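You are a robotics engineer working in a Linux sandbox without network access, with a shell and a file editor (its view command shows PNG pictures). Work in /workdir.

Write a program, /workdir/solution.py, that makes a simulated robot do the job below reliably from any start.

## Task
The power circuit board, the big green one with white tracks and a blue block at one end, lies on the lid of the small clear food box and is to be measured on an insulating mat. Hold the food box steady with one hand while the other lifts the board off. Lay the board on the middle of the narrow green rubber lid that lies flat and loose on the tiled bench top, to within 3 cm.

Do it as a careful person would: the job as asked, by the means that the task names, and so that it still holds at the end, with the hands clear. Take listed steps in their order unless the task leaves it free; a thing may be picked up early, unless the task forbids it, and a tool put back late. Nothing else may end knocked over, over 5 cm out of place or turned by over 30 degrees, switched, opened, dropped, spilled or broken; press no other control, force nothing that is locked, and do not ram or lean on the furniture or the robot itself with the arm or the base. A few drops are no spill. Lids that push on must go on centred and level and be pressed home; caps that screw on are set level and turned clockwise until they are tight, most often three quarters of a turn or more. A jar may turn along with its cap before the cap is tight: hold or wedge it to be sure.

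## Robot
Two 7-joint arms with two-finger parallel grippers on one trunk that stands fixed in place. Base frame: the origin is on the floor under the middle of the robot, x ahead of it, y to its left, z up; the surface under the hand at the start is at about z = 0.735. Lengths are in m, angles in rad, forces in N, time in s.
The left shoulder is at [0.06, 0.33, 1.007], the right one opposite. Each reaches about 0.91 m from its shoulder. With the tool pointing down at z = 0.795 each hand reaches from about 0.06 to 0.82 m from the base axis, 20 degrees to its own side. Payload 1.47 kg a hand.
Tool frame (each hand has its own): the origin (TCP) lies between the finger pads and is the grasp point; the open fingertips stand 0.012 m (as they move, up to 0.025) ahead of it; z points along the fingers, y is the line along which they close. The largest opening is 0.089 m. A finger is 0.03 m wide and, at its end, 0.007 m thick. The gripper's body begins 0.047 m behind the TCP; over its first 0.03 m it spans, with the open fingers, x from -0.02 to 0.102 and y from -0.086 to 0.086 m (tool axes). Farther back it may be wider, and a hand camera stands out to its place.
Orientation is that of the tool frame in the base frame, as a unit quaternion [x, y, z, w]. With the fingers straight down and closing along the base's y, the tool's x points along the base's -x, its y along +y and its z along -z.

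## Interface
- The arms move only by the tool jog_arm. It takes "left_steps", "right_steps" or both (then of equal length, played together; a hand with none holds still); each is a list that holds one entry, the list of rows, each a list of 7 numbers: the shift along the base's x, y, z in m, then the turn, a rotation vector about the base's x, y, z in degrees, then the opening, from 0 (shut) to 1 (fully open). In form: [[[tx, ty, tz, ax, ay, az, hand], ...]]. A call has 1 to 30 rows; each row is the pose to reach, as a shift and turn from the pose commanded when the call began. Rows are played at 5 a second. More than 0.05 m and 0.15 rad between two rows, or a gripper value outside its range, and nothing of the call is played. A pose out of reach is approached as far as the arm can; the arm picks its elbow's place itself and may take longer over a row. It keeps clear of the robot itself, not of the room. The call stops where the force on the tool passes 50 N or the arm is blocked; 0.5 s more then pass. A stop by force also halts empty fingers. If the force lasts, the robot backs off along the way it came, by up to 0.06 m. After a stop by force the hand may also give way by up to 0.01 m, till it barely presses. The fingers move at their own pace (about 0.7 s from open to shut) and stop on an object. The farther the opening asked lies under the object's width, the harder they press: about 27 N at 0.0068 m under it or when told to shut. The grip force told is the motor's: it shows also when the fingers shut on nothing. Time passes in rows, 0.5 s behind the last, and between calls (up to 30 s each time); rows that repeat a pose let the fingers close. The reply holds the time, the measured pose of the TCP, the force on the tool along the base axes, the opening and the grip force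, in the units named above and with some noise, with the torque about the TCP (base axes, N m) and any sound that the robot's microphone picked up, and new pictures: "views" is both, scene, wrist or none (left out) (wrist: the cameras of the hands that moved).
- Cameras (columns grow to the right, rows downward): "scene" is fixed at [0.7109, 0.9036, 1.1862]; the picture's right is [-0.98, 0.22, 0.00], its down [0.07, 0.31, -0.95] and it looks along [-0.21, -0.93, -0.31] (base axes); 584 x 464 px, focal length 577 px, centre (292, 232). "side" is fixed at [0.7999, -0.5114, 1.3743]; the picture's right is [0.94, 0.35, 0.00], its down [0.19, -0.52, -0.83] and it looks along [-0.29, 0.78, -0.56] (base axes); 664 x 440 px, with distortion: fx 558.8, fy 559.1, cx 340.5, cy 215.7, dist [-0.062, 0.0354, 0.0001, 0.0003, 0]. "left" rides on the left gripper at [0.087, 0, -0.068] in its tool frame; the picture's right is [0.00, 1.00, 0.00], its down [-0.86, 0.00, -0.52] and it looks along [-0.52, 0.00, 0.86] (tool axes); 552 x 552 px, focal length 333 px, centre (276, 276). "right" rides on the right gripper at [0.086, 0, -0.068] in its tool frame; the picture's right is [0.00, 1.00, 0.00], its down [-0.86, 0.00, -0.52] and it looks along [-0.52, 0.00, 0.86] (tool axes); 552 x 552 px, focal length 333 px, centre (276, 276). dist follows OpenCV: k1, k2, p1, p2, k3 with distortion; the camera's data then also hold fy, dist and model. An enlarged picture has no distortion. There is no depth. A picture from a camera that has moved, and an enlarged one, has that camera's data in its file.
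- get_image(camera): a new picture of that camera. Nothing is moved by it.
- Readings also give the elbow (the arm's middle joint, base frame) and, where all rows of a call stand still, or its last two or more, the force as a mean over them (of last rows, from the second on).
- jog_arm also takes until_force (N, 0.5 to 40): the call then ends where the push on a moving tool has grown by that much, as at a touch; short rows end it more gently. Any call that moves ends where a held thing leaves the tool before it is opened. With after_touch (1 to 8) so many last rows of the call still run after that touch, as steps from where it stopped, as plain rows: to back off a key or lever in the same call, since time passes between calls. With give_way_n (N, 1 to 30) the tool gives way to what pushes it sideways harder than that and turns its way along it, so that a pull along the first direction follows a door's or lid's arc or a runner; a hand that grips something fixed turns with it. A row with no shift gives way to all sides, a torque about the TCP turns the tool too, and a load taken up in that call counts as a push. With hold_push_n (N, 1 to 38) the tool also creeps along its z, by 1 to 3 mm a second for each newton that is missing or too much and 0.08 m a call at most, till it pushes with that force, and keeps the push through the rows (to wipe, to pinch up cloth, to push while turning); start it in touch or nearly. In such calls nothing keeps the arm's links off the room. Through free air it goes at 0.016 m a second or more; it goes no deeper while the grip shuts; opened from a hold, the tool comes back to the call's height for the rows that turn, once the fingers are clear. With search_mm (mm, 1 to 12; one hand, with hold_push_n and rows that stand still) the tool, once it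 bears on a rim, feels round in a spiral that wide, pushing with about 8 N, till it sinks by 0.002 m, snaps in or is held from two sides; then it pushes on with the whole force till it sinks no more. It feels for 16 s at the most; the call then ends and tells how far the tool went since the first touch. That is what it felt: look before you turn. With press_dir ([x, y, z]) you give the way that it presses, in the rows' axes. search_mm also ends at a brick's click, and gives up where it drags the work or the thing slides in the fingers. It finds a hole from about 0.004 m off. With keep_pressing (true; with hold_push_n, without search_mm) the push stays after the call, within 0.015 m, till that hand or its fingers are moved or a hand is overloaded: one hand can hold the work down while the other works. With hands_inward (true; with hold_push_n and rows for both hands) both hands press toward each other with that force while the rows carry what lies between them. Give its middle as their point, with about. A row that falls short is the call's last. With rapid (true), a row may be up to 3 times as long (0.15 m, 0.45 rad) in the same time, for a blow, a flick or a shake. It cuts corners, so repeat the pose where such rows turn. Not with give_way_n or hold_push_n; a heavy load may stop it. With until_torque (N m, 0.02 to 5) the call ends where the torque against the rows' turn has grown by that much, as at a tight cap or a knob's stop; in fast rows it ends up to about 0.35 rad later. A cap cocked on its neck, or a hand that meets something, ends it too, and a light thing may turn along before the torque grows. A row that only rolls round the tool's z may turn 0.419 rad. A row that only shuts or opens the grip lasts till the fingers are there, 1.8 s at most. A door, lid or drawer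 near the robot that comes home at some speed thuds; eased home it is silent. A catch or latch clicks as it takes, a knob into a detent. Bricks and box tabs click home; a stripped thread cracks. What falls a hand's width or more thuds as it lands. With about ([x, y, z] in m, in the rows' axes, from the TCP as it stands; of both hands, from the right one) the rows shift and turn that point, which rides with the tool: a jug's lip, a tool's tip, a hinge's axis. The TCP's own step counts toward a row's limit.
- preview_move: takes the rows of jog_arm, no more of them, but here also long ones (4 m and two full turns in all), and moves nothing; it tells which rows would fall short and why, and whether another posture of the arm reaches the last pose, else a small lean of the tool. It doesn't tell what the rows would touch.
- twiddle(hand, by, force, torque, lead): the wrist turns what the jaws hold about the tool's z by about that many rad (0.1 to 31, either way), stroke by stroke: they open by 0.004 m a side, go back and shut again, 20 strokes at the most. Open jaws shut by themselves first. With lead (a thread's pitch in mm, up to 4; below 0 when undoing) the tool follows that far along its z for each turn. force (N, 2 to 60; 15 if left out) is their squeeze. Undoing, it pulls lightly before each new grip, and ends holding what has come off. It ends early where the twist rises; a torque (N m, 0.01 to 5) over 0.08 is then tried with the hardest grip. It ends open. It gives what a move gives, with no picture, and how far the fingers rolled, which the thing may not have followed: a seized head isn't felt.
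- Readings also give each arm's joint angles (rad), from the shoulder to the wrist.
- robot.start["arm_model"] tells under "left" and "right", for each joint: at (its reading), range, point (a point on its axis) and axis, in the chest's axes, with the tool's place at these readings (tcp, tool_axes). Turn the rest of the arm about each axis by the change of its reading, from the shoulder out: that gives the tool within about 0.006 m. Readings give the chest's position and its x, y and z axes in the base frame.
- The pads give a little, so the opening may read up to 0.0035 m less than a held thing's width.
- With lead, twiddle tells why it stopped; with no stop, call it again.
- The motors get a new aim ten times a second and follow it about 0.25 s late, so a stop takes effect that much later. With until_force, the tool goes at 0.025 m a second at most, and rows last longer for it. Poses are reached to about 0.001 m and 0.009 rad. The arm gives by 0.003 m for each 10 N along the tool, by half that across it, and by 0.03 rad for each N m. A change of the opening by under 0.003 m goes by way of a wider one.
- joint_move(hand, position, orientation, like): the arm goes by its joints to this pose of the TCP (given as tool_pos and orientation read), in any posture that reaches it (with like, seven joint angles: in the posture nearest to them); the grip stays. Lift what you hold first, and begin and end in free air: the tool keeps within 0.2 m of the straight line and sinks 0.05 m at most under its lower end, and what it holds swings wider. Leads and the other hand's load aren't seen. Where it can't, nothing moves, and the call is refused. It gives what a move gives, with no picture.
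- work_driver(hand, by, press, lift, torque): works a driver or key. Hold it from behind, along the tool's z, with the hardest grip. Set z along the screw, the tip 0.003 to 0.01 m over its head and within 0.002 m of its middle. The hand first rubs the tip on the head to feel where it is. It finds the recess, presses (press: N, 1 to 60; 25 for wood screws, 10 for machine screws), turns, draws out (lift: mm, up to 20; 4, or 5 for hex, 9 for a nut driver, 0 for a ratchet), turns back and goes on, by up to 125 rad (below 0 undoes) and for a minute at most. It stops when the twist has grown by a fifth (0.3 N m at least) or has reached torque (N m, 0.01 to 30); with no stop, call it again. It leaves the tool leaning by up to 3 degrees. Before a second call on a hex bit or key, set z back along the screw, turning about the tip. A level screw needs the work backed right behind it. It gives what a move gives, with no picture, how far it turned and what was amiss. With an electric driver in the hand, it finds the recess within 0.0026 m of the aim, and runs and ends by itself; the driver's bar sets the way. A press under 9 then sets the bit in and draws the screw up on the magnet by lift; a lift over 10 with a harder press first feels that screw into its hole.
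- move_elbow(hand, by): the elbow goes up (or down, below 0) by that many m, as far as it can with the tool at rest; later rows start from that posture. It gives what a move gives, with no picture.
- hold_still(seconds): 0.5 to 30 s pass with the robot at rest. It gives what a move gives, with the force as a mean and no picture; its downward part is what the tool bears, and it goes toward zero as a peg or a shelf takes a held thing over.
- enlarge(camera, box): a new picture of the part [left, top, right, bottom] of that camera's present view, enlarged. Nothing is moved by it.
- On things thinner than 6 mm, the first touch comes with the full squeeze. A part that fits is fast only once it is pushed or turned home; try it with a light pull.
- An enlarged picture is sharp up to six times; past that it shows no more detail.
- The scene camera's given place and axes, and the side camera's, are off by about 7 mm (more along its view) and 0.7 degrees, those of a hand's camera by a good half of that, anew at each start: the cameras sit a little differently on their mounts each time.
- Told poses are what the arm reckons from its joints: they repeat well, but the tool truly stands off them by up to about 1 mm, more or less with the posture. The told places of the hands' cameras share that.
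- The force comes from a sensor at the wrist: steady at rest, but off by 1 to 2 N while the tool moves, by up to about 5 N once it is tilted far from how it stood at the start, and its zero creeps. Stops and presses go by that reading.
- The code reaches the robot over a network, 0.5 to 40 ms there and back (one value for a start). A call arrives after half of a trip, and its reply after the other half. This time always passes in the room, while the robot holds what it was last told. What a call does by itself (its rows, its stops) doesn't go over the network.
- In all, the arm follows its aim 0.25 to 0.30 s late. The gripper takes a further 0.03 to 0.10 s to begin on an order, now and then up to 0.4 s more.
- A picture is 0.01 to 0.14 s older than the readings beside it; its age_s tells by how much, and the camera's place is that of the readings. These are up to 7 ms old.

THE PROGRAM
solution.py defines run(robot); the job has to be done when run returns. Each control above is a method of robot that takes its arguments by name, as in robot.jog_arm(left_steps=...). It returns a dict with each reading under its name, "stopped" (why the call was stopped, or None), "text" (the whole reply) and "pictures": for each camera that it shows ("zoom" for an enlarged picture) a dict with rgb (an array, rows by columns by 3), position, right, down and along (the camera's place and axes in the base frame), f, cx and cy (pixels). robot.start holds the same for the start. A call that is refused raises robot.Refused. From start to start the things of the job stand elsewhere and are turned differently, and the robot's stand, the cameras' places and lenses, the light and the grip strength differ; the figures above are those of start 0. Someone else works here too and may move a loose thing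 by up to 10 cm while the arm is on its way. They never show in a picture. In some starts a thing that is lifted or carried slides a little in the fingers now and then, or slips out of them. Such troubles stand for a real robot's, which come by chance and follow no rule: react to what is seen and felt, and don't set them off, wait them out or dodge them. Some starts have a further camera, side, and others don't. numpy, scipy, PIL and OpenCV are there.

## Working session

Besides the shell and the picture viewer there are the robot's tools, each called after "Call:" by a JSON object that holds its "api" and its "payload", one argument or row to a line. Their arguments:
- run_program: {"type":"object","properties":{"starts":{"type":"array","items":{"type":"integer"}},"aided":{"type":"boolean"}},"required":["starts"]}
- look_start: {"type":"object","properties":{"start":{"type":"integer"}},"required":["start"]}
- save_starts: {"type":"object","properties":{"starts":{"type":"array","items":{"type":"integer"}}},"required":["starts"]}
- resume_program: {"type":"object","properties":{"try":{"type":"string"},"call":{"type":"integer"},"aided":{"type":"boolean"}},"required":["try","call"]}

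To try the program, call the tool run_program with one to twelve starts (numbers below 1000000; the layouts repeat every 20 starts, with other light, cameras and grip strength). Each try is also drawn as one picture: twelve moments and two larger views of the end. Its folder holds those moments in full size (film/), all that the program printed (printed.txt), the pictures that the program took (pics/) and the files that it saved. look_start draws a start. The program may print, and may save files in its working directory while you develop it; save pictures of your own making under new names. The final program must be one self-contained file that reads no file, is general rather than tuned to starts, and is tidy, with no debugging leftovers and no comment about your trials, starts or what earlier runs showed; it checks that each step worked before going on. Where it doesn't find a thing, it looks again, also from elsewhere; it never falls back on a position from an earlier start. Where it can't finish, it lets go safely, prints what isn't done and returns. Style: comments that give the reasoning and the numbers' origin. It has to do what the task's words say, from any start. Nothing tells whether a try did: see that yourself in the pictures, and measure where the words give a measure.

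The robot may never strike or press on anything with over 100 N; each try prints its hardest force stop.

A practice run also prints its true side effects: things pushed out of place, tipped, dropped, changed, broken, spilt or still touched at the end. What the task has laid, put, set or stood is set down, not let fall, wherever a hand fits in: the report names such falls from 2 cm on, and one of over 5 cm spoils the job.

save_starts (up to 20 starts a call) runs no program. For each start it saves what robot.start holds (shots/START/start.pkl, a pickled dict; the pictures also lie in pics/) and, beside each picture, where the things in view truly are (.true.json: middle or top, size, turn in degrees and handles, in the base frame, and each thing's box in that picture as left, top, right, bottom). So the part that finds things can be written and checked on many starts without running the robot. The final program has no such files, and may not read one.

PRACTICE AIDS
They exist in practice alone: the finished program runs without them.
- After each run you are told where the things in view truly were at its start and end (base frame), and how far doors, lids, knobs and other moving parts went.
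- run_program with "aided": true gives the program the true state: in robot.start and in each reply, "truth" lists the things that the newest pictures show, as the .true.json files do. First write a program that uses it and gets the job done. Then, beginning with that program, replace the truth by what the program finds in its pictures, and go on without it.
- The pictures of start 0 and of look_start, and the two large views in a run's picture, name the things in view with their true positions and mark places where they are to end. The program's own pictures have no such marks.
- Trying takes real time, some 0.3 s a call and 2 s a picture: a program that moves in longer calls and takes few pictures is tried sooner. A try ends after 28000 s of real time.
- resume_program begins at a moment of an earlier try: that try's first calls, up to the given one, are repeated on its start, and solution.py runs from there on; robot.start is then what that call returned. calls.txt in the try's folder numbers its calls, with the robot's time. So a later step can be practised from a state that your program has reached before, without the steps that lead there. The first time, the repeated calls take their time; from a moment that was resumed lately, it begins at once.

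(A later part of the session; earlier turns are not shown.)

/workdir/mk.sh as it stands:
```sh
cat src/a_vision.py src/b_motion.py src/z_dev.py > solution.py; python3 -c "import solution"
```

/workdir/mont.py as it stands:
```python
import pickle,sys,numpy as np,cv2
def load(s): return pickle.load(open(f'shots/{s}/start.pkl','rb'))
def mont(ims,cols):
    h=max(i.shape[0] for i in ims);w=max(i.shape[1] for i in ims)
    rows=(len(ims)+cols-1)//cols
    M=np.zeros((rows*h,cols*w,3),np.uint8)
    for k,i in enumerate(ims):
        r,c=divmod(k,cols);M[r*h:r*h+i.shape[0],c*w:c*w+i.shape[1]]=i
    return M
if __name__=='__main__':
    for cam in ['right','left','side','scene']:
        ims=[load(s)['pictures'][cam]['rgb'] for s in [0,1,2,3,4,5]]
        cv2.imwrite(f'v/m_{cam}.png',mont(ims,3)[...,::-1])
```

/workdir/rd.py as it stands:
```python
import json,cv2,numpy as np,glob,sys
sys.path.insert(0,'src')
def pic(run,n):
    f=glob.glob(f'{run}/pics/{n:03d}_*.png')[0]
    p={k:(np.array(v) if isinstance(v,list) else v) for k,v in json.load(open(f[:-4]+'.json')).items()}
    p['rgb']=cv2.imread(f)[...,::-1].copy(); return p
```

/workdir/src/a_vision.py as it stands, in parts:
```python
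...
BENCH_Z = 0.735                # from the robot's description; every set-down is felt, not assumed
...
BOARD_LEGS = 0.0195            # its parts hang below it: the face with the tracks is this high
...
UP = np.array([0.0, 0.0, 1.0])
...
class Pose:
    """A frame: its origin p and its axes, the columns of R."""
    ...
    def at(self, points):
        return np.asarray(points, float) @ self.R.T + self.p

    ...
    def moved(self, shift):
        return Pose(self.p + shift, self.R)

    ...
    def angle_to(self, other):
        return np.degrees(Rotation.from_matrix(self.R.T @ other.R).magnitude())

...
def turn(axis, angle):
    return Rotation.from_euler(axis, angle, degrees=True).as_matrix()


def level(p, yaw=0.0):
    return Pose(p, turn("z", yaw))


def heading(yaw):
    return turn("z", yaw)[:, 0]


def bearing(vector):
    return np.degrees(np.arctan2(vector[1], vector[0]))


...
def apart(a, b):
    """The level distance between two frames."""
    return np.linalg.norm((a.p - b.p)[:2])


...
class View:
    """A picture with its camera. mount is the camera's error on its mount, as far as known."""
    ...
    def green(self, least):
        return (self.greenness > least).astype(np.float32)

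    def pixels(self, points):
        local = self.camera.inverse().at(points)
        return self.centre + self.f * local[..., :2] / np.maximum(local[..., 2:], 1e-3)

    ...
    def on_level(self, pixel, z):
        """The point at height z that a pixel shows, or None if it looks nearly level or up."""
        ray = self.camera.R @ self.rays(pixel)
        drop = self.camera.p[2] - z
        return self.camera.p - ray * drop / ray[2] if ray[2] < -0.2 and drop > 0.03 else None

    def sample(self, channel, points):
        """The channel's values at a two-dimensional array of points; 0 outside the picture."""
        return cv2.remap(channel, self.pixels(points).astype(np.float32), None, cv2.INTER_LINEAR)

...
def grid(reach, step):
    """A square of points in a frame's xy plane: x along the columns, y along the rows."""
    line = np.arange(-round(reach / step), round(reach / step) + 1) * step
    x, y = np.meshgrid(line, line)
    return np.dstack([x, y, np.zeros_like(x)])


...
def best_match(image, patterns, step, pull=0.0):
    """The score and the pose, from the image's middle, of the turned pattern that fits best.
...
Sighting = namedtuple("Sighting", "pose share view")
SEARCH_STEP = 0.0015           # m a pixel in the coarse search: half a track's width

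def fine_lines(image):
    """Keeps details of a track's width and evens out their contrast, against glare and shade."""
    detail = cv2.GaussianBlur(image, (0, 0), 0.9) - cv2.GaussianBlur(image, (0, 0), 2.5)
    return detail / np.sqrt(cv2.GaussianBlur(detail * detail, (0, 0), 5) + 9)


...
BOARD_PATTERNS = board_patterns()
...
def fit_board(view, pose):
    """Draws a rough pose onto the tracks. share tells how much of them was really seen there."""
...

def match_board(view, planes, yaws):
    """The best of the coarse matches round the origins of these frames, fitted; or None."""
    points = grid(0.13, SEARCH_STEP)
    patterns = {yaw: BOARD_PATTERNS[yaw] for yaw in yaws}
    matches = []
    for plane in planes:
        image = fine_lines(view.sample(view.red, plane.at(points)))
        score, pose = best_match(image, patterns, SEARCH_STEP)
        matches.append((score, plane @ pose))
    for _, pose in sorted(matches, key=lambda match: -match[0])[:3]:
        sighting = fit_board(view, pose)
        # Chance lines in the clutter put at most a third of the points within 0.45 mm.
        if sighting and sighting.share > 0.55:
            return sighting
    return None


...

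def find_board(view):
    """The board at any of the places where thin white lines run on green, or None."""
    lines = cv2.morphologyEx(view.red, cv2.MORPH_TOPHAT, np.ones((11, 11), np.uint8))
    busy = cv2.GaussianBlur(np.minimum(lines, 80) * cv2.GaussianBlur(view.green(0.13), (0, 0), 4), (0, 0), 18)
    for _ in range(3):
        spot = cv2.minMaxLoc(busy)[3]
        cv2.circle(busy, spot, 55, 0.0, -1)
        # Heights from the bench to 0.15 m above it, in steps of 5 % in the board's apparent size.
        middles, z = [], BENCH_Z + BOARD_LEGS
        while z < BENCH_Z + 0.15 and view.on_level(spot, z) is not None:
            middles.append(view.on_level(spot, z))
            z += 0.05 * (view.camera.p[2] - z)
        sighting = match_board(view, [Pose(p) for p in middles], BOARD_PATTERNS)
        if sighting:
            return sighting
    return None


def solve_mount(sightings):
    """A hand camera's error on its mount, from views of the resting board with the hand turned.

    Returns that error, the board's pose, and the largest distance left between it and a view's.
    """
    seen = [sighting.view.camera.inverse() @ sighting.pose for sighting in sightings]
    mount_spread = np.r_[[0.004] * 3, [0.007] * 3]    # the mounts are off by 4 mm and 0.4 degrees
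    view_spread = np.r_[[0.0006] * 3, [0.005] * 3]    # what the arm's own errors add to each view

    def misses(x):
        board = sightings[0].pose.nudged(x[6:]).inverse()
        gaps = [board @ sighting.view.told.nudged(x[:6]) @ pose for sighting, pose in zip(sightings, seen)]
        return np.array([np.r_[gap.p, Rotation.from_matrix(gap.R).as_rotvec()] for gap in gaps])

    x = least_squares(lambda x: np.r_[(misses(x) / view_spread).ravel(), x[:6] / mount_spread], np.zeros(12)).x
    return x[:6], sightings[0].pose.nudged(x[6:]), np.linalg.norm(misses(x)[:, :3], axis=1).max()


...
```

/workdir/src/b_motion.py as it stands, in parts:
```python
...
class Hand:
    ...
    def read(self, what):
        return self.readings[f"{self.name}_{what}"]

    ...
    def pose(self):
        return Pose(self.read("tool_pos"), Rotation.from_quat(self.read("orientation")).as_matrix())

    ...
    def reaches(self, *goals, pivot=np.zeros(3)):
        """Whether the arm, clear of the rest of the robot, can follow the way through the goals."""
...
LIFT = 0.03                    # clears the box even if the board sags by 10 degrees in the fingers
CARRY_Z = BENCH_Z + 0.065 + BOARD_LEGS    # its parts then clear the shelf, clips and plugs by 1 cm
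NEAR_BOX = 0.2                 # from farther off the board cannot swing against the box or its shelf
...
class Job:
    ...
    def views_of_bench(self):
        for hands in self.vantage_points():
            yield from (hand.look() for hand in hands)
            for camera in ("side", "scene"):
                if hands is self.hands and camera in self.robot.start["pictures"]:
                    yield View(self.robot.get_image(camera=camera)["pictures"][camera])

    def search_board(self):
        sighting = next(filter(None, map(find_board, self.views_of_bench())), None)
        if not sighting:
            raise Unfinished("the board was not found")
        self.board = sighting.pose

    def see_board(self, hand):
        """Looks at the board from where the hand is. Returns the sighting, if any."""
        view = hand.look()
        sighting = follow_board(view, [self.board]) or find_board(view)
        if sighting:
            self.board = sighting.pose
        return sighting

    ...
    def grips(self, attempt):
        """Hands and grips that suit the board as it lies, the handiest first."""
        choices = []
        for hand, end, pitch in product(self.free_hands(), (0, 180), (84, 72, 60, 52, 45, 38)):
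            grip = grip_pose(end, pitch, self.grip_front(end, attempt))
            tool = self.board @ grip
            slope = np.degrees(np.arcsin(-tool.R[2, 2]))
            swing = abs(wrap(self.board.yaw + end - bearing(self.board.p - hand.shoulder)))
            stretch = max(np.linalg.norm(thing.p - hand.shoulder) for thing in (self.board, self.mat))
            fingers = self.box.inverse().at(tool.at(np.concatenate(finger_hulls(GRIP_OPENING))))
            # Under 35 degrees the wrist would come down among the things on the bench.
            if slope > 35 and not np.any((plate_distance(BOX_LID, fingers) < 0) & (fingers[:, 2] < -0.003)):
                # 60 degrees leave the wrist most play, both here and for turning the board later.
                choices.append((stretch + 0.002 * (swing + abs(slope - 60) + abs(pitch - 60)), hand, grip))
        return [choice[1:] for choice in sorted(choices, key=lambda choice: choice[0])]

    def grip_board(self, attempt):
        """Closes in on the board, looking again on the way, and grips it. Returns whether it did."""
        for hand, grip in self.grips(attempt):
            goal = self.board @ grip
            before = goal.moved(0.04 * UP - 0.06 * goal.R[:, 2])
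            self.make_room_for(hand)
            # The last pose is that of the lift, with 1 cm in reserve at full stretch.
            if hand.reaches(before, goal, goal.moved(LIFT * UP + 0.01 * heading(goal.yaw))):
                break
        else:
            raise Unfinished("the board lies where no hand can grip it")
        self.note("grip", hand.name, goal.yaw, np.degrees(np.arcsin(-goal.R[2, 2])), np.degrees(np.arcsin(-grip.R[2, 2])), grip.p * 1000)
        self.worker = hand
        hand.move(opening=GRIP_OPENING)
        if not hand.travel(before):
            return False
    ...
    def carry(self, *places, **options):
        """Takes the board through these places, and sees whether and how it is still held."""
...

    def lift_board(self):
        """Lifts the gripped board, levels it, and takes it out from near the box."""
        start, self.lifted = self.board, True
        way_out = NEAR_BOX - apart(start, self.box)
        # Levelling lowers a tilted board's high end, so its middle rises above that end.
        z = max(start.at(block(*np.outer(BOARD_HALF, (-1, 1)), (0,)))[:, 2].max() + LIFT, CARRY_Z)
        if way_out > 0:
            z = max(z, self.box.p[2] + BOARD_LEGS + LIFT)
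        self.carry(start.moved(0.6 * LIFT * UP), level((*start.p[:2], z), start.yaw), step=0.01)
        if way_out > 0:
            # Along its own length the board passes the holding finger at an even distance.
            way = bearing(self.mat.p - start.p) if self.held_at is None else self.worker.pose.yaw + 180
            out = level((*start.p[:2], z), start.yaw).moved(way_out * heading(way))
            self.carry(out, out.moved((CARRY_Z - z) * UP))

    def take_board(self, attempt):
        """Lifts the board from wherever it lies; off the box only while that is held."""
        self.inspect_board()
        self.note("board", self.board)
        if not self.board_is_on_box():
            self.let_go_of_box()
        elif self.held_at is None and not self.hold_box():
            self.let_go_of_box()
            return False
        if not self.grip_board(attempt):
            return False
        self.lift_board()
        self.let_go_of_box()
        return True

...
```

Call:
{"api": "run_program", "payload": {
  "starts": [1,2,3,4],
  "aided": true
}}

```text
start 1: the program ran to its end; ended at 78 s after 72 calls; force stops 0; side effects: none; picture: runs/010_start1/film.png
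truly, at the start (base frame, m): small food box middle [0.855, 0.056, 0.797], turned -112.0 degrees; power circuit board middle [0.844, 0.061, 0.829], turned -77.0 degrees; spare green lid middle [0.496, 0.272, 0.737], turned 4.0 degrees; soldering gun plug middle [0.568, -0.074, 0.773], turned -99.0 degrees; power strip switch middle [0.6, -0.08, 0.765], turned to 12.0 degrees (shut -12.0, open 12.0); black clip lead middle [0.719, 0.143, 0.752]; red clip lead middle [0.717, 0.128, 0.75]; soldering gun cord middle [0.629, -0.071, 0.758]; red clip jaw middle [0.769, 0.113, 0.787], turned to -0.0 degrees (shut 0.0, open 28.0); crocodile clip middle [0.77, 0.112, 0.782], turned -40.0 degrees; power strip middle [0.647, -0.087, 0.748], turned -99.0 degrees; black clip jaw middle [0.784, 0.128, 0.787], turned to -0.0 degrees (shut 0.0, open 28.0); crocodile clip middle [0.785, 0.128, 0.782], turned 10.0 degrees; black multimeter lead middle [0.803, 0.207, 0.776]; long nose pliers middle [0.829, 0.319, 0.785], turned -98.0 degrees; key scrap board middle [0.675, 0.505, 0.746], turned -80.0 degrees
truly, at the end (base frame, m): small food box middle [0.856, 0.055, 0.797], turned -112.0 degrees; power circuit board middle [0.493, 0.271, 0.751], turned -86.0 degrees; spare green lid middle [0.496, 0.272, 0.737], turned 4.0 degrees; soldering gun plug middle [0.568, -0.074, 0.773], turned -99.0 degrees; power strip switch middle [0.6, -0.08, 0.765], turned to 12.0 degrees (shut -12.0, open 12.0); soldering gun cord middle [0.629, -0.071, 0.758]; red clip lead middle [0.717, 0.128, 0.75]; black clip lead middle [0.719, 0.143, 0.752]; power strip middle [0.647, -0.087, 0.748], turned -99.0 degrees; red multimeter probe middle [0.72, 0.066, 0.739], turned 70.0 degrees; crocodile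 clip middle [0.77, 0.112, 0.782], turned -40.0 degrees; red clip jaw middle [0.769, 0.113, 0.787], turned to -0.0 degrees (shut 0.0, open 28.0); crocodile clip middle [0.785, 0.128, 0.782], turned 10.0 degrees; black clip jaw middle [0.784, 0.128, 0.787], turned to -0.0 degrees (shut 0.0, open 28.0); green carrier bag middle [0.658, 0.587, 0.762]
truly, parts that move: power strip switch turns from -12 (shut) to 12 (open) degrees: 12 at the start, 12 to 12 on the way, 12 at the end; red clip jaw turns from 0 (shut) to 28 (open) degrees: -0 at the start, -0 to -0 on the way, -0 at the end; black clip jaw turns from 0 (shut) to 28 (open) degrees: -0 at the start, -0 to -0 on the way, -0 at the end; long nose pliers handle turns from 0 (shut) to 32 (open) degrees: 0 at the start, 0 to 0 on the way, 0 at the end; soldering gun trigger slides from 0 (shut) to 4 (open) mm: -0 at the start, -0 to -0 on the way, -0 at the end; front stand clip turns from 0 (shut) to 28 (open) degrees: -0 at the start, -0 to -0 on the way, -0 at the end; combination pliers handle turns from 0 (shut) to 32 (open) degrees: -0 at the start, -0 to -0 on the way, -0 at the end
Done: the board lies on the middle of the rubber lid.

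start 2: the program ran to its end; ended at 75 s after 74 calls; force stops 0; side effects: none; picture: runs/010_start2/film.png
truly, at the start (base frame, m): small food box middle [0.805, 0.056, 0.797], turned -112.0 degrees; power circuit board middle [0.794, 0.061, 0.829], turned -77.0 degrees; spare green lid middle [0.472, 0.11, 0.737], turned -7.0 degrees; soldering gun plug middle [0.518, -0.075, 0.773], turned -99.0 degrees; power strip switch middle [0.549, -0.08, 0.765], turned to 12.0 degrees (shut -12.0, open 12.0); soldering gun cord middle [0.579, -0.071, 0.758]; power strip middle [0.597, -0.087, 0.748], turned -99.0 degrees; steel cap middle [0.691, -0.227, 0.743], turned -90.0 degrees; steel wire middle [0.747, -0.15, 0.782], turned -90.0 degrees; red analogue probe middle [0.731, -0.116, 0.784], turned -161.0 degrees; thermostat middle [0.74, -0.236, 0.79], turned -55.0 degrees; black clip lead middle [0.669, 0.142, 0.752]; red clip lead middle [0.667, 0.128, 0.75]; red multimeter probe middle [0.67, 0.065, 0.739], turned 70.0 degrees; black analogue probe middle [0.753, -0.022, 0.784], turned 122.0 degrees; red clip jaw middle [0.719, 0.113, 0.787], turned to -0.0 degrees (shut 0.0, open 28.0)
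truly, at the end (base frame, m): small food box middle [0.805, 0.055, 0.797], turned -112.0 degrees; power circuit board middle [0.471, 0.108, 0.751], turned -97.0 degrees; spare green lid middle [0.472, 0.11, 0.737], turned -7.0 degrees; soldering gun plug middle [0.518, -0.075, 0.773], turned -99.0 degrees; power strip switch middle [0.549, -0.08, 0.765], turned to 12.0 degrees (shut -12.0, open 12.0); soldering gun cord middle [0.579, -0.071, 0.758]; power strip middle [0.597, -0.087, 0.748], turned -99.0 degrees; red multimeter probe middle [0.67, 0.065, 0.739], turned 70.0 degrees; red clip lead middle [0.667, 0.128, 0.75]; black clip lead middle [0.669, 0.142, 0.752]; green carrier bag middle [0.608, 0.587, 0.762]; crocodile clip middle [0.72, 0.112, 0.782], turned -40.0 degrees; red clip jaw middle [0.719, 0.113, 0.787], turned to -0.0 degrees (shut 0.0, open 28.0); key scrap board middle [0.625, 0.505, 0.746], turned -80.0 degrees; yellow scrap board middle [0.648, 0.528, 0.758], turned -58.0 degrees; crocodile clip middle [0.735, 0.128, 0.782], turned 10.0 degrees
truly, parts that move: power strip switch turns from -12 (shut) to 12 (open) degrees: 12 at the start, 12 to 12 on the way, 12 at the end; red clip jaw turns from 0 (shut) to 28 (open) degrees: -0 at the start, -0 to -0 on the way, -0 at the end; long nose pliers handle turns from 0 (shut) to 32 (open) degrees: 0 at the start, 0 to 0 on the way, 0 at the end; black clip jaw turns from 0 (shut) to 28 (open) degrees: -0 at the start, -0 to -0 on the way, -0 at the end; front stand clip turns from 0 (shut) to 28 (open) degrees: -0 at the start, -0 to -0 on the way, -0 at the end; soldering gun trigger slides from 0 (shut) to 4 (open) mm: -0 at the start, -0 to -0 on the way, -0 at the end; combination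 pliers handle turns from 0 (shut) to 32 (open) degrees: -0 at the start, -0 to -0 on the way, -0 at the end
Done: the board lies on the middle of the rubber lid.

start 3: the program ran to its end; ended at 113 s after 80 calls; force stops 0; side effects: red probe was pushed out of place; power board was dropped, not set down; picture: runs/010_start3/film.png
truly, at the start (base frame, m): small food box middle [0.855, 0.106, 0.797], turned -112.0 degrees; power circuit board middle [0.844, 0.111, 0.829], turned -77.0 degrees; spare green lid middle [0.483, 0.245, 0.737], turned -78.0 degrees; soldering gun plug middle [0.568, -0.025, 0.773], turned -99.0 degrees; power strip switch middle [0.6, -0.03, 0.765], turned to 12.0 degrees (shut -12.0, open 12.0); soldering gun cord middle [0.629, -0.021, 0.758]; power strip middle [0.647, -0.037, 0.748], turned -99.0 degrees; red multimeter probe middle [0.72, 0.115, 0.739], turned 70.0 degrees; red analogue probe middle [0.781, -0.066, 0.784], turned -161.0 degrees; steel wire middle [0.797, -0.1, 0.782], turned -90.0 degrees; steel cap middle [0.741, -0.177, 0.743], turned -90.0 degrees; thermostat middle [0.79, -0.186, 0.79], turned -55.0 degrees; black analogue probe middle [0.803, 0.028, 0.784], turned 122.0 degrees; red clip lead middle [0.717, 0.178, 0.75]; paper scrap middle [0.816, 0.019, 0.78], its own corners [[0.781, 0.032, 0.78], [0.794, -0.011, 0.78], [0.852, 0.006, 0.78], [0.839, 0.049, 0.78]], 100% lying open; red clip jaw middle [0.769, 0.163, 0.787], turned to -0.0 degrees (shut 0.0, open 28.0)
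truly, at the end (base frame, m): small food box middle [0.856, 0.105, 0.797], turned -113.0 degrees; power circuit board middle [0.739, 0.107, 0.783], turned -91.0 degrees; spare green lid middle [0.483, 0.245, 0.737], turned -78.0 degrees; black multimeter lead middle [0.803, 0.256, 0.776]; black multimeter probe middle [0.829, 0.228, 0.784], turned 1.0 degrees; solder spool middle [0.836, 0.326, 0.79], turned -70.0 degrees; display circuit board middle [0.848, 0.265, 0.785], turned -95.0 degrees; black clip jaw middle [0.784, 0.178, 0.787], turned to -0.0 degrees (shut 0.0, open 28.0); long nose pliers middle [0.829, 0.369, 0.785], turned -98.0 degrees; crocodile clip middle [0.785, 0.178, 0.782], turned 10.0 degrees; front stand clip middle [0.898, 0.37, 0.837], turned to -0.0 degrees (shut 0.0, open 28.0); long nose pliers handle middle [0.815, 0.39, 0.785], turned to 0.0 degrees (shut 0.0, open 32.0); red multimeter lead middle [0.819, 0.177, 0.773]; black clip lead middle [0.719, 0.192, 0.752]; clip bar middle [0.931, 0.347, 0.833], turned to -0.0 degrees (shut -30.0, open 30.0); red clip lead middle [0.717, 0.178, 0.75]
truly, parts that move: power strip switch turns from -12 (shut) to 12 (open) degrees: 12 at the start, 12 to 12 on the way, 12 at the end; red clip jaw turns from 0 (shut) to 28 (open) degrees: -0 at the start, -0 to -0 on the way, -0 at the end; black clip jaw turns from 0 (shut) to 28 (open) degrees: -0 at the start, -0 to -0 on the way, -0 at the end; soldering gun trigger slides from 0 (shut) to 4 (open) mm: -0 at the start, -0 to -0 on the way, -0 at the end; combination pliers handle turns from 0 (shut) to 32 (open) degrees: -0 at the start, -0 to 0.6 on the way, 0.6 at the end; front stand clip turns from 0 (shut) to 28 (open) degrees: -0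 at the start, -0 to -0 on the way, -0 at the end; long nose pliers handle turns from 0 (shut) to 32 (open) degrees: 0 at the start, 0 to 0 on the way, 0 at the end; clip bar turns from -30 (shut) to 30 (open) degrees: -0 at the start, -0 to -0 on the way, -0 at the end
The board slipped out of the fingers; it is picked up again.
The board slipped out of the fingers; it is picked up again.
Not done: the board was not found. The board has still to be laid on the middle of the rubber lid.

start 4: the program ran to its end; ended at 75 s after 71 calls; force stops 0; side effects: none; picture: runs/010_start4/film.png
truly, at the start (base frame, m): small food box middle [0.805, 0.056, 0.797], turned -112.0 degrees; power circuit board middle [0.794, 0.061, 0.829], turned -77.0 degrees; spare green lid middle [0.365, 0.212, 0.737], turned -166.0 degrees; soldering gun plug middle [0.518, -0.075, 0.773], turned -99.0 degrees; power strip switch middle [0.549, -0.08, 0.765], turned to 12.0 degrees (shut -12.0, open 12.0); soldering gun cord middle [0.579, -0.071, 0.758]; power strip middle [0.597, -0.087, 0.748], turned -99.0 degrees; red analogue probe middle [0.731, -0.116, 0.784], turned -161.0 degrees; red multimeter probe middle [0.67, 0.065, 0.739], turned 70.0 degrees; steel wire middle [0.747, -0.15, 0.782], turned -90.0 degrees; black analogue probe middle [0.753, -0.022, 0.784], turned 122.0 degrees; black clip lead middle [0.669, 0.142, 0.752]; steel cap middle [0.691, -0.227, 0.743], turned -90.0 degrees; red clip lead middle [0.667, 0.128, 0.75]; thermostat middle [0.74, -0.236, 0.79], turned -55.0 degrees; paper scrap middle [0.766, -0.031, 0.78], its own corners [[0.731, -0.018, 0.78], [0.744, -0.061, 0.78], [0.802, -0.044, 0.78], [0.789, -0.001, 0.78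]], 100% lying open
truly, at the end (base frame, m): small food box middle [0.805, 0.054, 0.797], turned -112.0 degrees; power circuit board middle [0.366, 0.212, 0.751], turned -76.0 degrees; spare green lid middle [0.365, 0.212, 0.737], turned -166.0 degrees; soldering gun plug middle [0.518, -0.075, 0.773], turned -99.0 degrees; power strip switch middle [0.549, -0.08, 0.765], turned to 12.0 degrees (shut -12.0, open 12.0); soldering gun cord middle [0.579, -0.071, 0.758]; power strip middle [0.597, -0.087, 0.748], turned -99.0 degrees; green carrier bag middle [0.608, 0.587, 0.762]; key scrap board middle [0.625, 0.505, 0.746], turned -80.0 degrees; yellow scrap board middle [0.648, 0.528, 0.758], turned -58.0 degrees
truly, parts that move: power strip switch turns from -12 (shut) to 12 (open) degrees: 12 at the start, 12 to 12 on the way, 12 at the end; red clip jaw turns from 0 (shut) to 28 (open) degrees: -0 at the start, -0 to -0 on the way, -0 at the end; black clip jaw turns from 0 (shut) to 28 (open) degrees: -0 at the start, -0 to -0 on the way, -0 at the end; front stand clip turns from 0 (shut) to 28 (open) degrees: -0 at the start, -0 to -0 on the way, -0 at the end; soldering gun trigger slides from 0 (shut) to 4 (open) mm: -0 at the start, -0 to -0 on the way, -0 at the end; combination pliers handle turns from 0 (shut) to 32 (open) degrees: -0 at the start, -0 to -0 on the way, -0 at the end
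Done: the board lies on the middle of the rubber lid.
```

```bash
cd /workdir; cut -c1-200 runs/010_start3/log.txt; echo; cut -c1-200 runs/010_start2/log.txt; ls runs/010_start3/pics/*.png | xargs -n1 basename | tr '\n' ' '
```

```text
14.9 mount left 4 [-1.8  0.9  1.2 -2.7 -3.7 -1.3] 0.5778 (0.843 0.109 0.839 y13 t0.3) err -0.9 -1.7 1.5 y0.1
17.5 mat (0.481 0.243 0.740 y102 t0.0) err -1.6 -2.4 0.5 y-0.1
27.0 mount right 4 [  0.3  -2.7 -11.7  -3.5   3.1   4.5] 1.16 (0.843 0.112 0.840 y13 t0.5) err -1.4 0.6 2.3 y-0.4
27.0 board (0.843 0.111 0.839 y13 t1.2) err -1.1 0.4 1.8 y-0.4
27.0 box (0.854 0.107 0.820 y158 t0.0) err -1.3 0.5 1.8 y0.3 0.5071 1
36.0 touch True [-0.2  0.3 -2.4]
46.9 held 0.015 0.0181 6.6 [1.4, -0.4, 6.2]
   preview right hand would fall short: row 7, 8 (row 7: the arm is stretched; short by 0.024 m and 0.0 rad; no clear posture reaches the last pose from here)
46.9 grip right 11.53 52.11 52 [-62.3   0.   12. ]
53.4 at grip None [0.8 0.5 1.1]
54.7 gripped 0.064 27.9
56.1 DROPPED (0.843 0.112 0.871 y12 t0.3) err 1.9 0.8 33.9 y1.3
59.5 board (0.840 0.112 0.841 y11 t0.9) err -1.1 0.8 3.0 y-0.4
   preview right hand would fall short: row 3, 4 (row 3: the arm is stretched; short by 0.037 m and 0.0 rad; no clear posture reaches the last pose from here)
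59.5 grip right 9.896 52.2 52 [-60.9   0.   12. ]
64.9 at grip None [ 0.5 -0.8  0.2]
66.3 gripped 0.064 27.7
67.6 carry False 0.064 [0.7, -0.4, 0.4] [-0.3  0.4 -0.2] 0.2577
   stopped jog_arm stopped in row 7 (right hand): the held thing left the tool; the commanded pose is now the measured one
69.6 DROPPED (0.657 0.077 0.841 y10 t0.7) err -82.3 -30.3 49.6 y10.4

19.5 mount left 4 [-2.3  0.2  1.  -0.2 -2.1 -1.7] 0.5654 (0.795 0.058 0.839 y13 t0.0) err 0.5 -2.5 1.6 y-0.3
22.3 mat (0.472 0.106 0.740 y172 t0.0) err 0.1 -3.7 0.5 y-0.6
32.0 mount right 4 [ 1.2 -1.5 -0.5 -4.6 -2.   3. ] 1.259 (0.794 0.061 0.837 y12 t0.1) err 0.2 -0.4 -0.9 y-0.6
32.0 board (0.794 0.061 0.836 y12 t0.8) err 0.2 -0.4 -1.7 y-0.6
32.0 box (0.805 0.056 0.816 y158 t0.0) err 0.1 -0.4 -1.7 y0.3 0.5071 1
41.8 touch True [ 0.4 -0.4  1.3]
46.9 held 0.019 0.0232 10.6 [-1.1, 0.1, 6.3]
46.9 grip right 12.14 60.04 60 [-60.9   0.   11.8]
53.6 at grip None [ 0.4 -0.   0.9]
55.2 gripped 0.0639 28.5
56.5 carry False 0.0639 [-0.4, -0.2, -1.1] [0.  0.5 0.1] 0.2454
58.6 carry False 0.0639 [0.1, -0.3, -0.9] [-0.  -0.2 -0. ] 0.06012
65.1 mat (0.472 0.107 0.740 y173 t0.0) err -0.2 -2.7 0.5 y0.4
65.1 laying -6.644 -6.644 0
67.1 carry False 0.0639 [0.3, -1.0, -0.5] [ 0.  -0.2 -0. ] 0.08444
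67.1 mat (0.472 0.104 0.740 y173 t0.0) err 0.0 -5.5 0.5 y-0.3
68.2 carry False 0.0639 [-0.2, -0.3, -0.9] [-0.2  0.3  0.3] 0.1317
68.2 mat (0.472 0.104 0.740 y172 t0.0) err 0.3 -5.6 0.5 y-0.5
71.0 carry True 0.0639 [0.4, -0.1, -0.1] [ 0.3  0.1 -0.3] 0.06159
71.0 down True (0.471 0.108 0.760 y-7 t0.3) err 0.3 0.1 0.3 y-0.9
75.2 mat (0.476 0.110 0.740 y172 t0.0) err 3.6 0.3 0.5 y-0.5
75.2 check (0.473 0.107 0.758 y-7 t0.5) err 1.5 -1.0 -1.0 y-0.2 4.521 0.3023
000_left.png 000_right.png 000_scene.png 000_side.png 001_left.png 004_left.png 007_left.png 009_left.png 012_left.png 014_left.png 015_right.png 017_right.png 020_right.png 022_right.png 025_right.png 026_right.png 027_right.png 028_right.png 031_right.png 034_right.png 047_right.png 050_right.png 058_right.png 064_right.png 066_right.png 072_right.png 077_right.png 078_left.png 079_right.png 081_side.png 082_scene.png 085_right.png 087_right.png 090_right.png 092_right.png 
```

View /workdir/runs/010_start3/film.png

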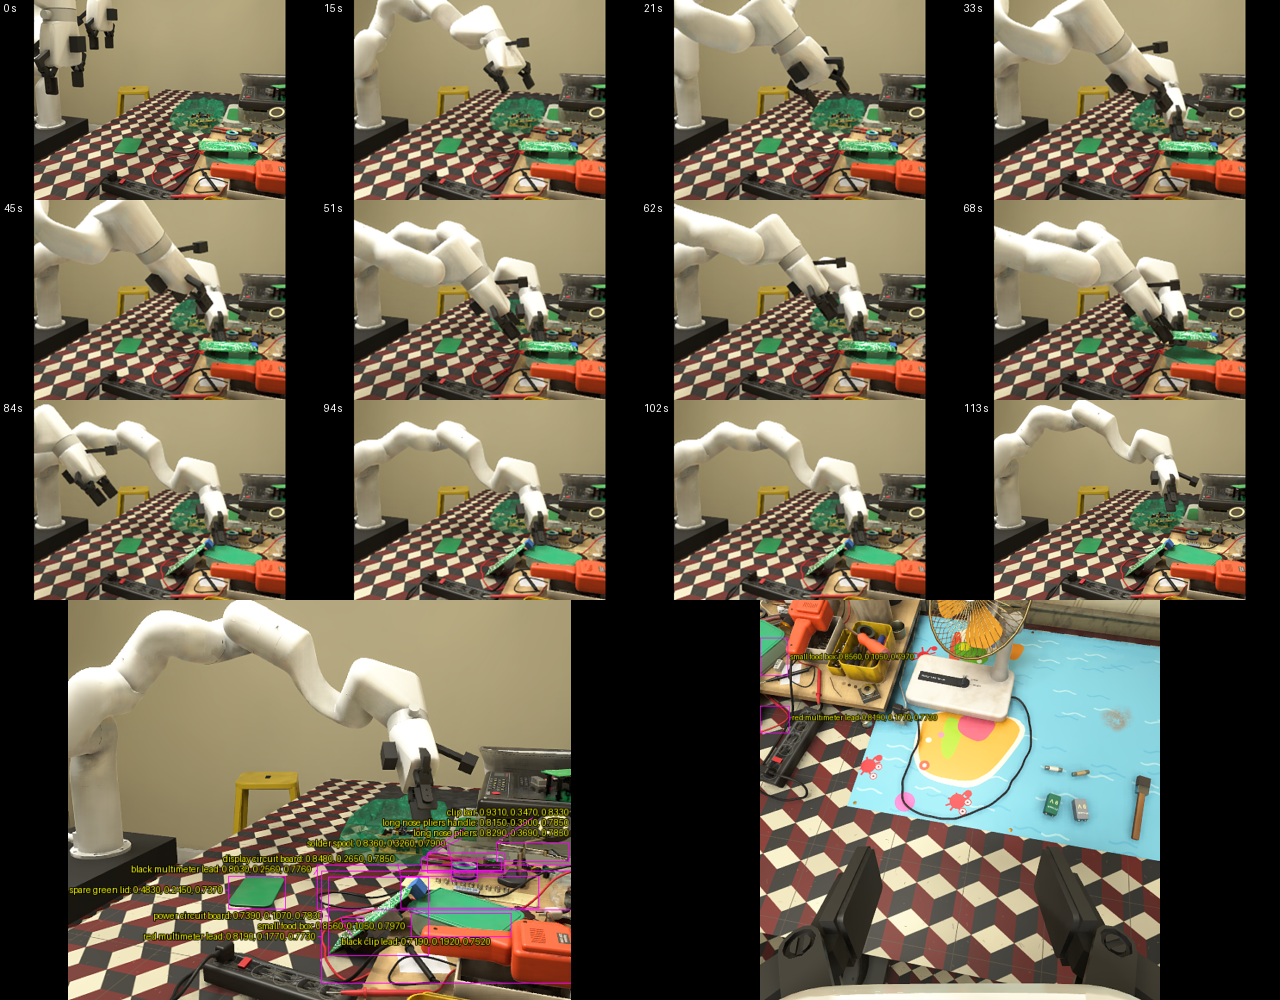

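```bash
cd /workdir; cat > show.py <<'E'
import sys
from rd import *
from mont import mont
run=sys.argv[1]
ims=[pic(run,int(n))['rgb'] for n in sys.argv[2:]]
cv2.imwrite('v/a.png',mont(ims,min(3,len(ims)))[...,::-1])
E
python3 show.py runs/010_start3 77 78 81; python3 -c "import cv2; print(cv2.__version__, cv2.SIFT_create)"
```

```text
4.12.0 <built-in function SIFT_create>
```

View /workdir/v/a.png

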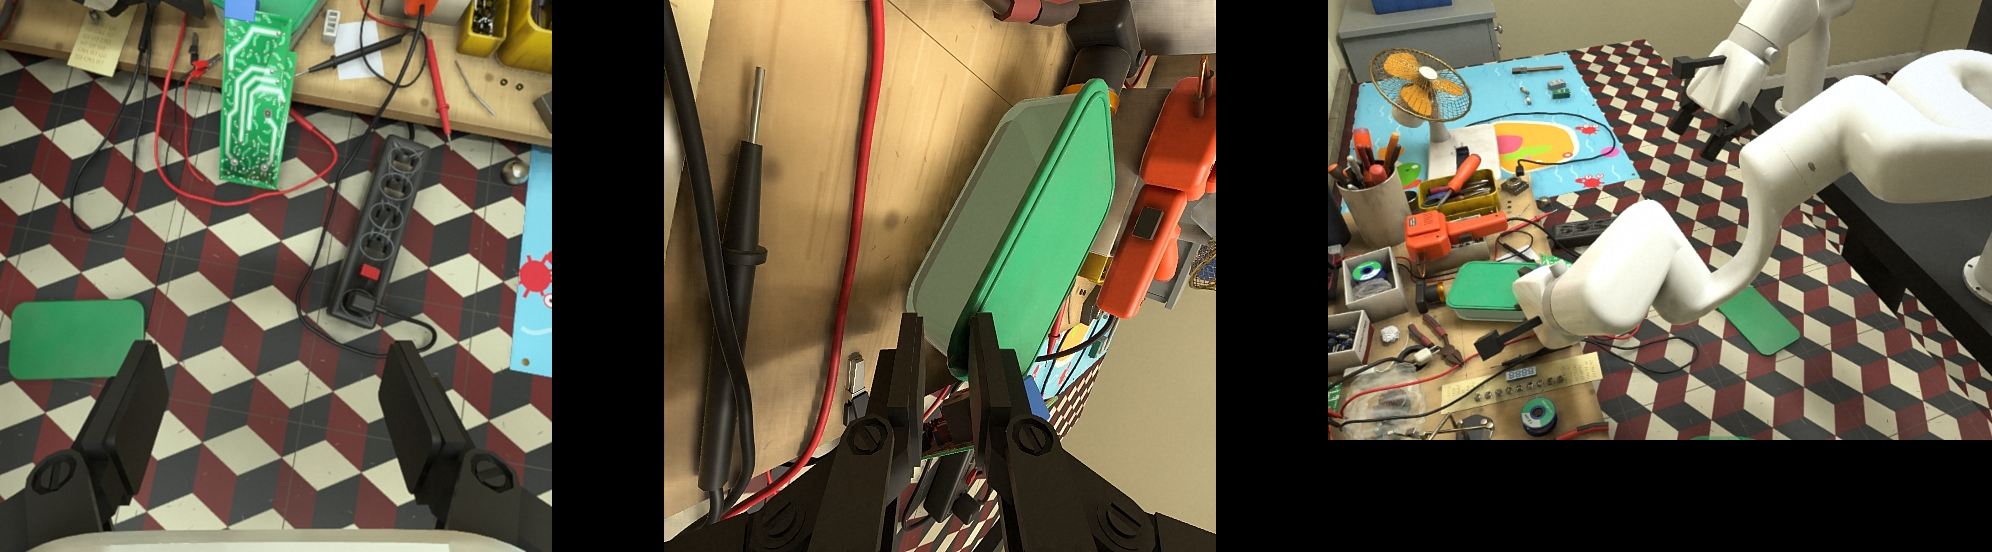

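```bash
cd /workdir; python3 - <<'E'
s=open('src/a_vision.py').read()
i=s.index('def find_board(view):'); j=s.index('def solve_mount')
s=s[:i]+'''def find_board(view, fallen=False):
    """The board at any of the places where thin white lines run on green, or None.

    A board that has fallen may lean any way. The match bears a tilt that is 20 degrees off.
    """
    lines = cv2.morphologyEx(view.red, cv2.MORPH_TOPHAT, np.ones((11, 11), np.uint8))
    busy = cv2.GaussianBlur(np.minimum(lines, 80) * cv2.GaussianBlur(view.green(0.13), (0, 0), 4), (0, 0), 18)
    leaning = [turn("z", way) @ turn("y", tilt) for tilt, step in ((30, 60), (55, 40)) for way in range(0, 360, step)]
    for _ in range(3):
        spot = cv2.minMaxLoc(busy)[3]
        cv2.circle(busy, spot, 55, 0.0, -1)
        # Heights from the bench to 0.15 m above it, in steps of 5 % in the board's apparent size.
        middles, z = [], BENCH_Z + BOARD_LEGS
        while z < BENCH_Z + 0.15 and view.on_level(spot, z) is not None:
            middles.append(view.on_level(spot, z))
            z += 0.05 * (view.camera.p[2] - z)
        for tilts in ([np.eye(3)], leaning)[:1 + fallen]:
            planes = [Pose(p, R) for p, R in product(middles, tilts) if R[:, 2] @ (view.camera.p - p) > 0.1]
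            sighting = match_board(view, planes, BOARD_PATTERNS)
            if sighting:
                return sighting
    return None


'''+s[j:]
open('src/a_vision.py','w').write(s)
E
cat > t8.py <<'E'
from rd import *
import time
from a_vision import *
for n in (77,79,82,85,87,90):
    v=View(pic('runs/010_start3',n)); t=time.time(); s=find_board(v,True)
    print(n, s and (s.pose.p.round(3), round(s.pose.yaw), round(s.pose.tilt), round(s.share,2)), round(time.time()-t,1))
# synthetic
p=pic('runs/010_start3',66); v=View(p); s=find_board(v)
g=grid(0.08,0.0004); tex=v.sample(p['rgb'],s.pose.at(g)); mask=((abs(g[...,0])<0.073)&(abs(g[...,1])<0.032)).astype(np.float32)
bg=pic('runs/008_start2',68); rng=np.random.default_rng(1); ok=0; N=30
bg=pic('runs/010_start3',79)
bg=pic('runs/008_start4',20)
for k in range(N):
    v=View(bg); v.camera.p[2]=rng.uniform(1.0,1.12)
    px=rng.uniform([130,100],[420,330]); c=v.on_level(px,rng.uniform(0.76,0.82))
    tilt=rng.uniform(15,60); P=Pose(c,turn('z',rng.uniform(0,360))@turn('y',tilt)@turn('z',rng.uniform(0,360)))
    cosv=P.R[:,2]@(v.camera.p-c)/np.linalg.norm(v.camera.p-c)
    src=np.float32([[0,0],[400,0],[400,400],[0,400]]); dst=v.pixels(P.at(np.array([[-.08,-.08,0],[.08,-.08,0],[.08,.08,0],[-.08,.08,0]]))).astype(np.float32)
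    H=cv2.getPerspectiveTransform(src,dst*3+1)
    a=cv2.resize(cv2.warpPerspective(tex,H,(1656,1656)),(552,552),interpolation=cv2.INTER_AREA); m=cv2.resize(cv2.warpPerspective(mask,H,(1656,1656)),(552,552),interpolation=cv2.INTER_AREA)[...,None]
    q=dict(bg); q['rgb']=(a*m+bg['rgb']*(1-m)).astype(np.uint8); q['position']=v.camera.p
    t=time.time(); s=find_board(View(q),True)
    good=s and np.linalg.norm(s.pose.p-c)<0.005 and s.pose.angle_to(P)<4; ok+=bool(good)
    if not good: print('miss tilt %.0f viewangle %.0f dist %.2f'%(tilt,np.degrees(np.arccos(cosv)),np.linalg.norm(v.camera.p-c)), s and (s.share,s.pose.angle_to(P),np.linalg.norm(s.pose.p-c)), round(time.time()-t,1))
print(ok,N)
E
python3 t8.py
```

```text
77 (array([0.73 , 0.11 , 0.779]), -1, 44, np.float64(0.98)) 12.3
79 (array([0.731, 0.11 , 0.78 ]), -1, 44, np.float64(0.97)) 11.9
82 None 16.5
85 (array([0.728, 0.111, 0.777]), -2, 44, np.float64(0.94)) 7.3
87 (array([0.731, 0.114, 0.78 ]), -1, 44, np.float64(0.86)) 7.3
90 None 23.7
miss tilt 48 viewangle 45 dist 0.22 (np.float64(0.5714285714285714), np.float64(72.76531306021194), np.float64(0.01163480981292196)) 1.3
miss tilt 43 viewangle 74 dist 0.30 None 43.4
miss tilt 38 viewangle 41 dist 0.29 None 41.7
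miss tilt 44 viewangle 79 dist 0.38 None 32.3
miss tilt 54 viewangle 69 dist 0.28 None 37.3
miss tilt 32 viewangle 28 dist 0.28 (np.float64(0.5546218487394958), np.float64(39.85937102921658), np.float64(0.007155414671265607)) 1.2
miss tilt 56 viewangle 75 dist 0.32 (np.float64(0.5546218487394958), np.float64(4.746654585601159), np.float64(0.003003134271938645)) 21.5
miss tilt 38 viewangle 70 dist 0.29 None 37.6
miss tilt 44 viewangle 40 dist 0.27 (np.float64(0.6554621848739496), np.float64(68.55524946294737), np.float64(0.0015024369267878093)) 1.3
miss tilt 60 viewangle 18 dist 0.34 (np.float64(0.5966386554621849), np.float64(48.07600578269105), np.float64(0.011050377379125675)) 1.3
20 30
```

```bash
cd /workdir; python3 - <<'E'
s=open('src/a_vision.py').read()
i=s.index('def match_board('); j=s.index('def solve_mount')
s=s[:i]+'''def mirrored(view, pose):
    """The board tilted the other way to the line of sight: it makes nearly the same picture."""
    sight = (pose.p - view.camera.p) / np.linalg.norm(pose.p - view.camera.p)
    return Pose(pose.p, (np.eye(3) - 2 * np.outer(sight, sight)) @ pose.R * (1, 1, -1))


def best_of(sightings):
    """Takes sightings until one is beyond doubt, and returns the best of them, or None.

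    Chance lines in the clutter give a share of at most 0.35, and a wrong tilt of at most 0.7.
    """
    best = None
    for sighting in filter(None, sightings):
        if sighting.share > (best.share if best else 0.55):
            best = sighting
            if best.share > 0.8:
                break
    return best


def match_board(view, planes, yaws):
    """Yields fits of the best coarse matches round the origins of these frames."""
    points = grid(0.13, SEARCH_STEP)
    patterns = {yaw: BOARD_PATTERNS[yaw] for yaw in yaws}
    matches = []
    for plane in planes:
        image = fine_lines(view.sample(view.red, plane.at(points)))
        score, pose = best_match(image, patterns, SEARCH_STEP)
        matches.append((score, plane @ pose))
    for _, pose in sorted(matches, key=lambda match: -match[0])[:3]:
        sighting = fit_board(view, pose)
        if sighting:
            yield sighting
            yield fit_board(view, mirrored(view, sighting.pose))


def follow_board(view, expected):
    """The board at or near one of these poses, or None."""
    return best_of(match_board(view, expected, range(-8, 9, 4)))


def find_board(view, fallen=False):
    """The board at any of the places where thin white lines run on green, or None.

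    A board that has fallen may lean any way. The match bears a tilt that is 20 degrees off.
    """
    lines = cv2.morphologyEx(view.red, cv2.MORPH_TOPHAT, np.ones((11, 11), np.uint8))
    busy = cv2.GaussianBlur(np.minimum(lines, 80) * cv2.GaussianBlur(view.green(0.13), (0, 0), 4), (0, 0), 18)
    leaning = [turn("z", way) @ turn("y", tilt) for tilt, step in ((30, 60), (55, 40)) for way in range(0, 360, step)]
    for _ in range(3):
        spot = cv2.minMaxLoc(busy)[3]
        cv2.circle(busy, spot, 55, 0.0, -1)
        # Heights from the bench to 0.15 m above it, in steps of 5 % in the board's apparent size.
        middles, z = [], BENCH_Z + BOARD_LEGS
        while z < BENCH_Z + 0.15 and view.on_level(spot, z) is not None:
            middles.append(view.on_level(spot, z))
            z += 0.05 * (view.camera.p[2] - z)
        searches = [[Pose(p) for p in middles]]
        if fallen:
            searches.append([Pose(p, R) for p, R in product(middles[:-1:2], leaning) if R[:, 2] @ (view.camera.p - p) > 0.1])
        sighting = best_of(fit for planes in searches for fit in match_board(view, planes, BOARD_PATTERNS))
        if sighting:
            return sighting
    return None


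'''+s[j:]
open('src/a_vision.py','w').write(s)
E
python3 t8.py
```

```text
77 (array([0.73 , 0.11 , 0.779]), -1, 44, np.float64(0.98)) 1.0
79 (array([0.731, 0.11 , 0.78 ]), -1, 44, np.float64(0.97)) 5.5
82 None 7.3
85 (array([0.728, 0.111, 0.777]), -2, 44, np.float64(0.94)) 3.0
87 (array([0.731, 0.114, 0.78 ]), -1, 44, np.float64(0.86)) 3.0
90 None 9.0
miss tilt 43 viewangle 74 dist 0.30 None 19.0
miss tilt 38 viewangle 41 dist 0.29 None 17.3
miss tilt 44 viewangle 79 dist 0.38 None 16.1
miss tilt 54 viewangle 69 dist 0.28 None 19.9
miss tilt 56 viewangle 75 dist 0.32 (np.float64(0.5546218487394958), np.float64(4.746654585601159), np.float64(0.003003134271938645)) 11.8
miss tilt 38 viewangle 70 dist 0.29 (np.float64(0.680672268907563), np.float64(1.3060370728803032), np.float64(0.006616980648662899)) 13.1
24 30
```

```bash
cd /workdir; python3 - <<'E'
s=open('src/b_motion.py').read()
s=s.replace("sighting = next(filter(None, map(find_board, self.views_of_bench())), None)","sighting = next(filter(None, (find_board(view, self.lifted) for view in self.views_of_bench())), None)")
s=s.replace("""        sighting = follow_board(view, [self.board]) or find_board(view)
""","""        sighting = follow_board(view, [self.board])
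        if not sighting or sighting.share < SURE_SHARE:
            sighting = best_of([sighting, find_board(view, self.lifted)])
""")
i=s.index("    def lift_board(self):"); j=s.index("    def take_board(")
s=s[:i]+'''    def lift_board(self):
        up, *out = self.way_out(self.worker.pose.yaw)
        self.lifted = True
        self.carry(up, step=0.01)
        self.carry(*out)

'''+s[j:]
s=s.replace('''    def grip_board(self, attempt):''','''    def way_out(self, hand_yaw):
        """The board's poses as it is lifted, levelled while it leaves the box, and brought to the
        carrying height. Along its own length it passes the holding finger at an even distance."""
        up = self.board.moved(LIFT * UP)
        way = bearing(self.mat.p - up.p) if self.held_at is None else hand_yaw + 180
        x, y, z = up.p + max(0.0, NEAR_BOX - apart(up, self.box)) * heading(way)
        return up, level((x, y, max(z, CARRY_Z)), up.yaw), level((x, y, CARRY_Z), up.yaw)

    def grip_board(self, attempt):''')
s=s.replace('''            # The last pose is that of the lift, with 1 cm in reserve at full stretch.
            if hand.reaches(before, goal, goal.moved(LIFT * UP + 0.01 * heading(goal.yaw))):''','''            up, *out = [place @ grip for place in self.way_out(goal.yaw)]
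            # 1 cm is kept in reserve where the arm is stretched most.
            if hand.reaches(before, goal, up.moved(0.01 * heading(goal.yaw)), *out):''')
s=s.replace('''            # Under 35 degrees the wrist would come down among the things on the bench.
            if slope > 35 and''','''            # Under 28 degrees the wrist would come down among the things on the bench.
            if slope > 28 and''')
open('src/b_motion.py','w').write(s)
s=open('src/a_vision.py').read()
s=s.replace('''SEARCH_STEP = 0.0015 ''','''# The share of the tracks that a fit finds: at most 0.35 by chance in the clutter, at most 0.7 with
# the tilt the wrong way round, and over 0.8 in a clear view.
LEAST_SHARE, SURE_SHARE = 0.55, 0.8
SEARCH_STEP = 0.0015 ''')
s=s.replace('''    """Takes sightings until one is beyond doubt, and returns the best of them, or None.

    Chance lines in the clutter give a share of at most 0.35, and a wrong tilt of at most 0.7.
    """''','''    """Takes sightings until one is beyond doubt, and returns the best of them, or None."""''')
s=s.replace("else 0.55):","else LEAST_SHARE):").replace("best.share > 0.8:","best.share > SURE_SHARE:")
open('src/a_vision.py','w').write(s)
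E
sh mk.sh
```

```text
(no output)
```

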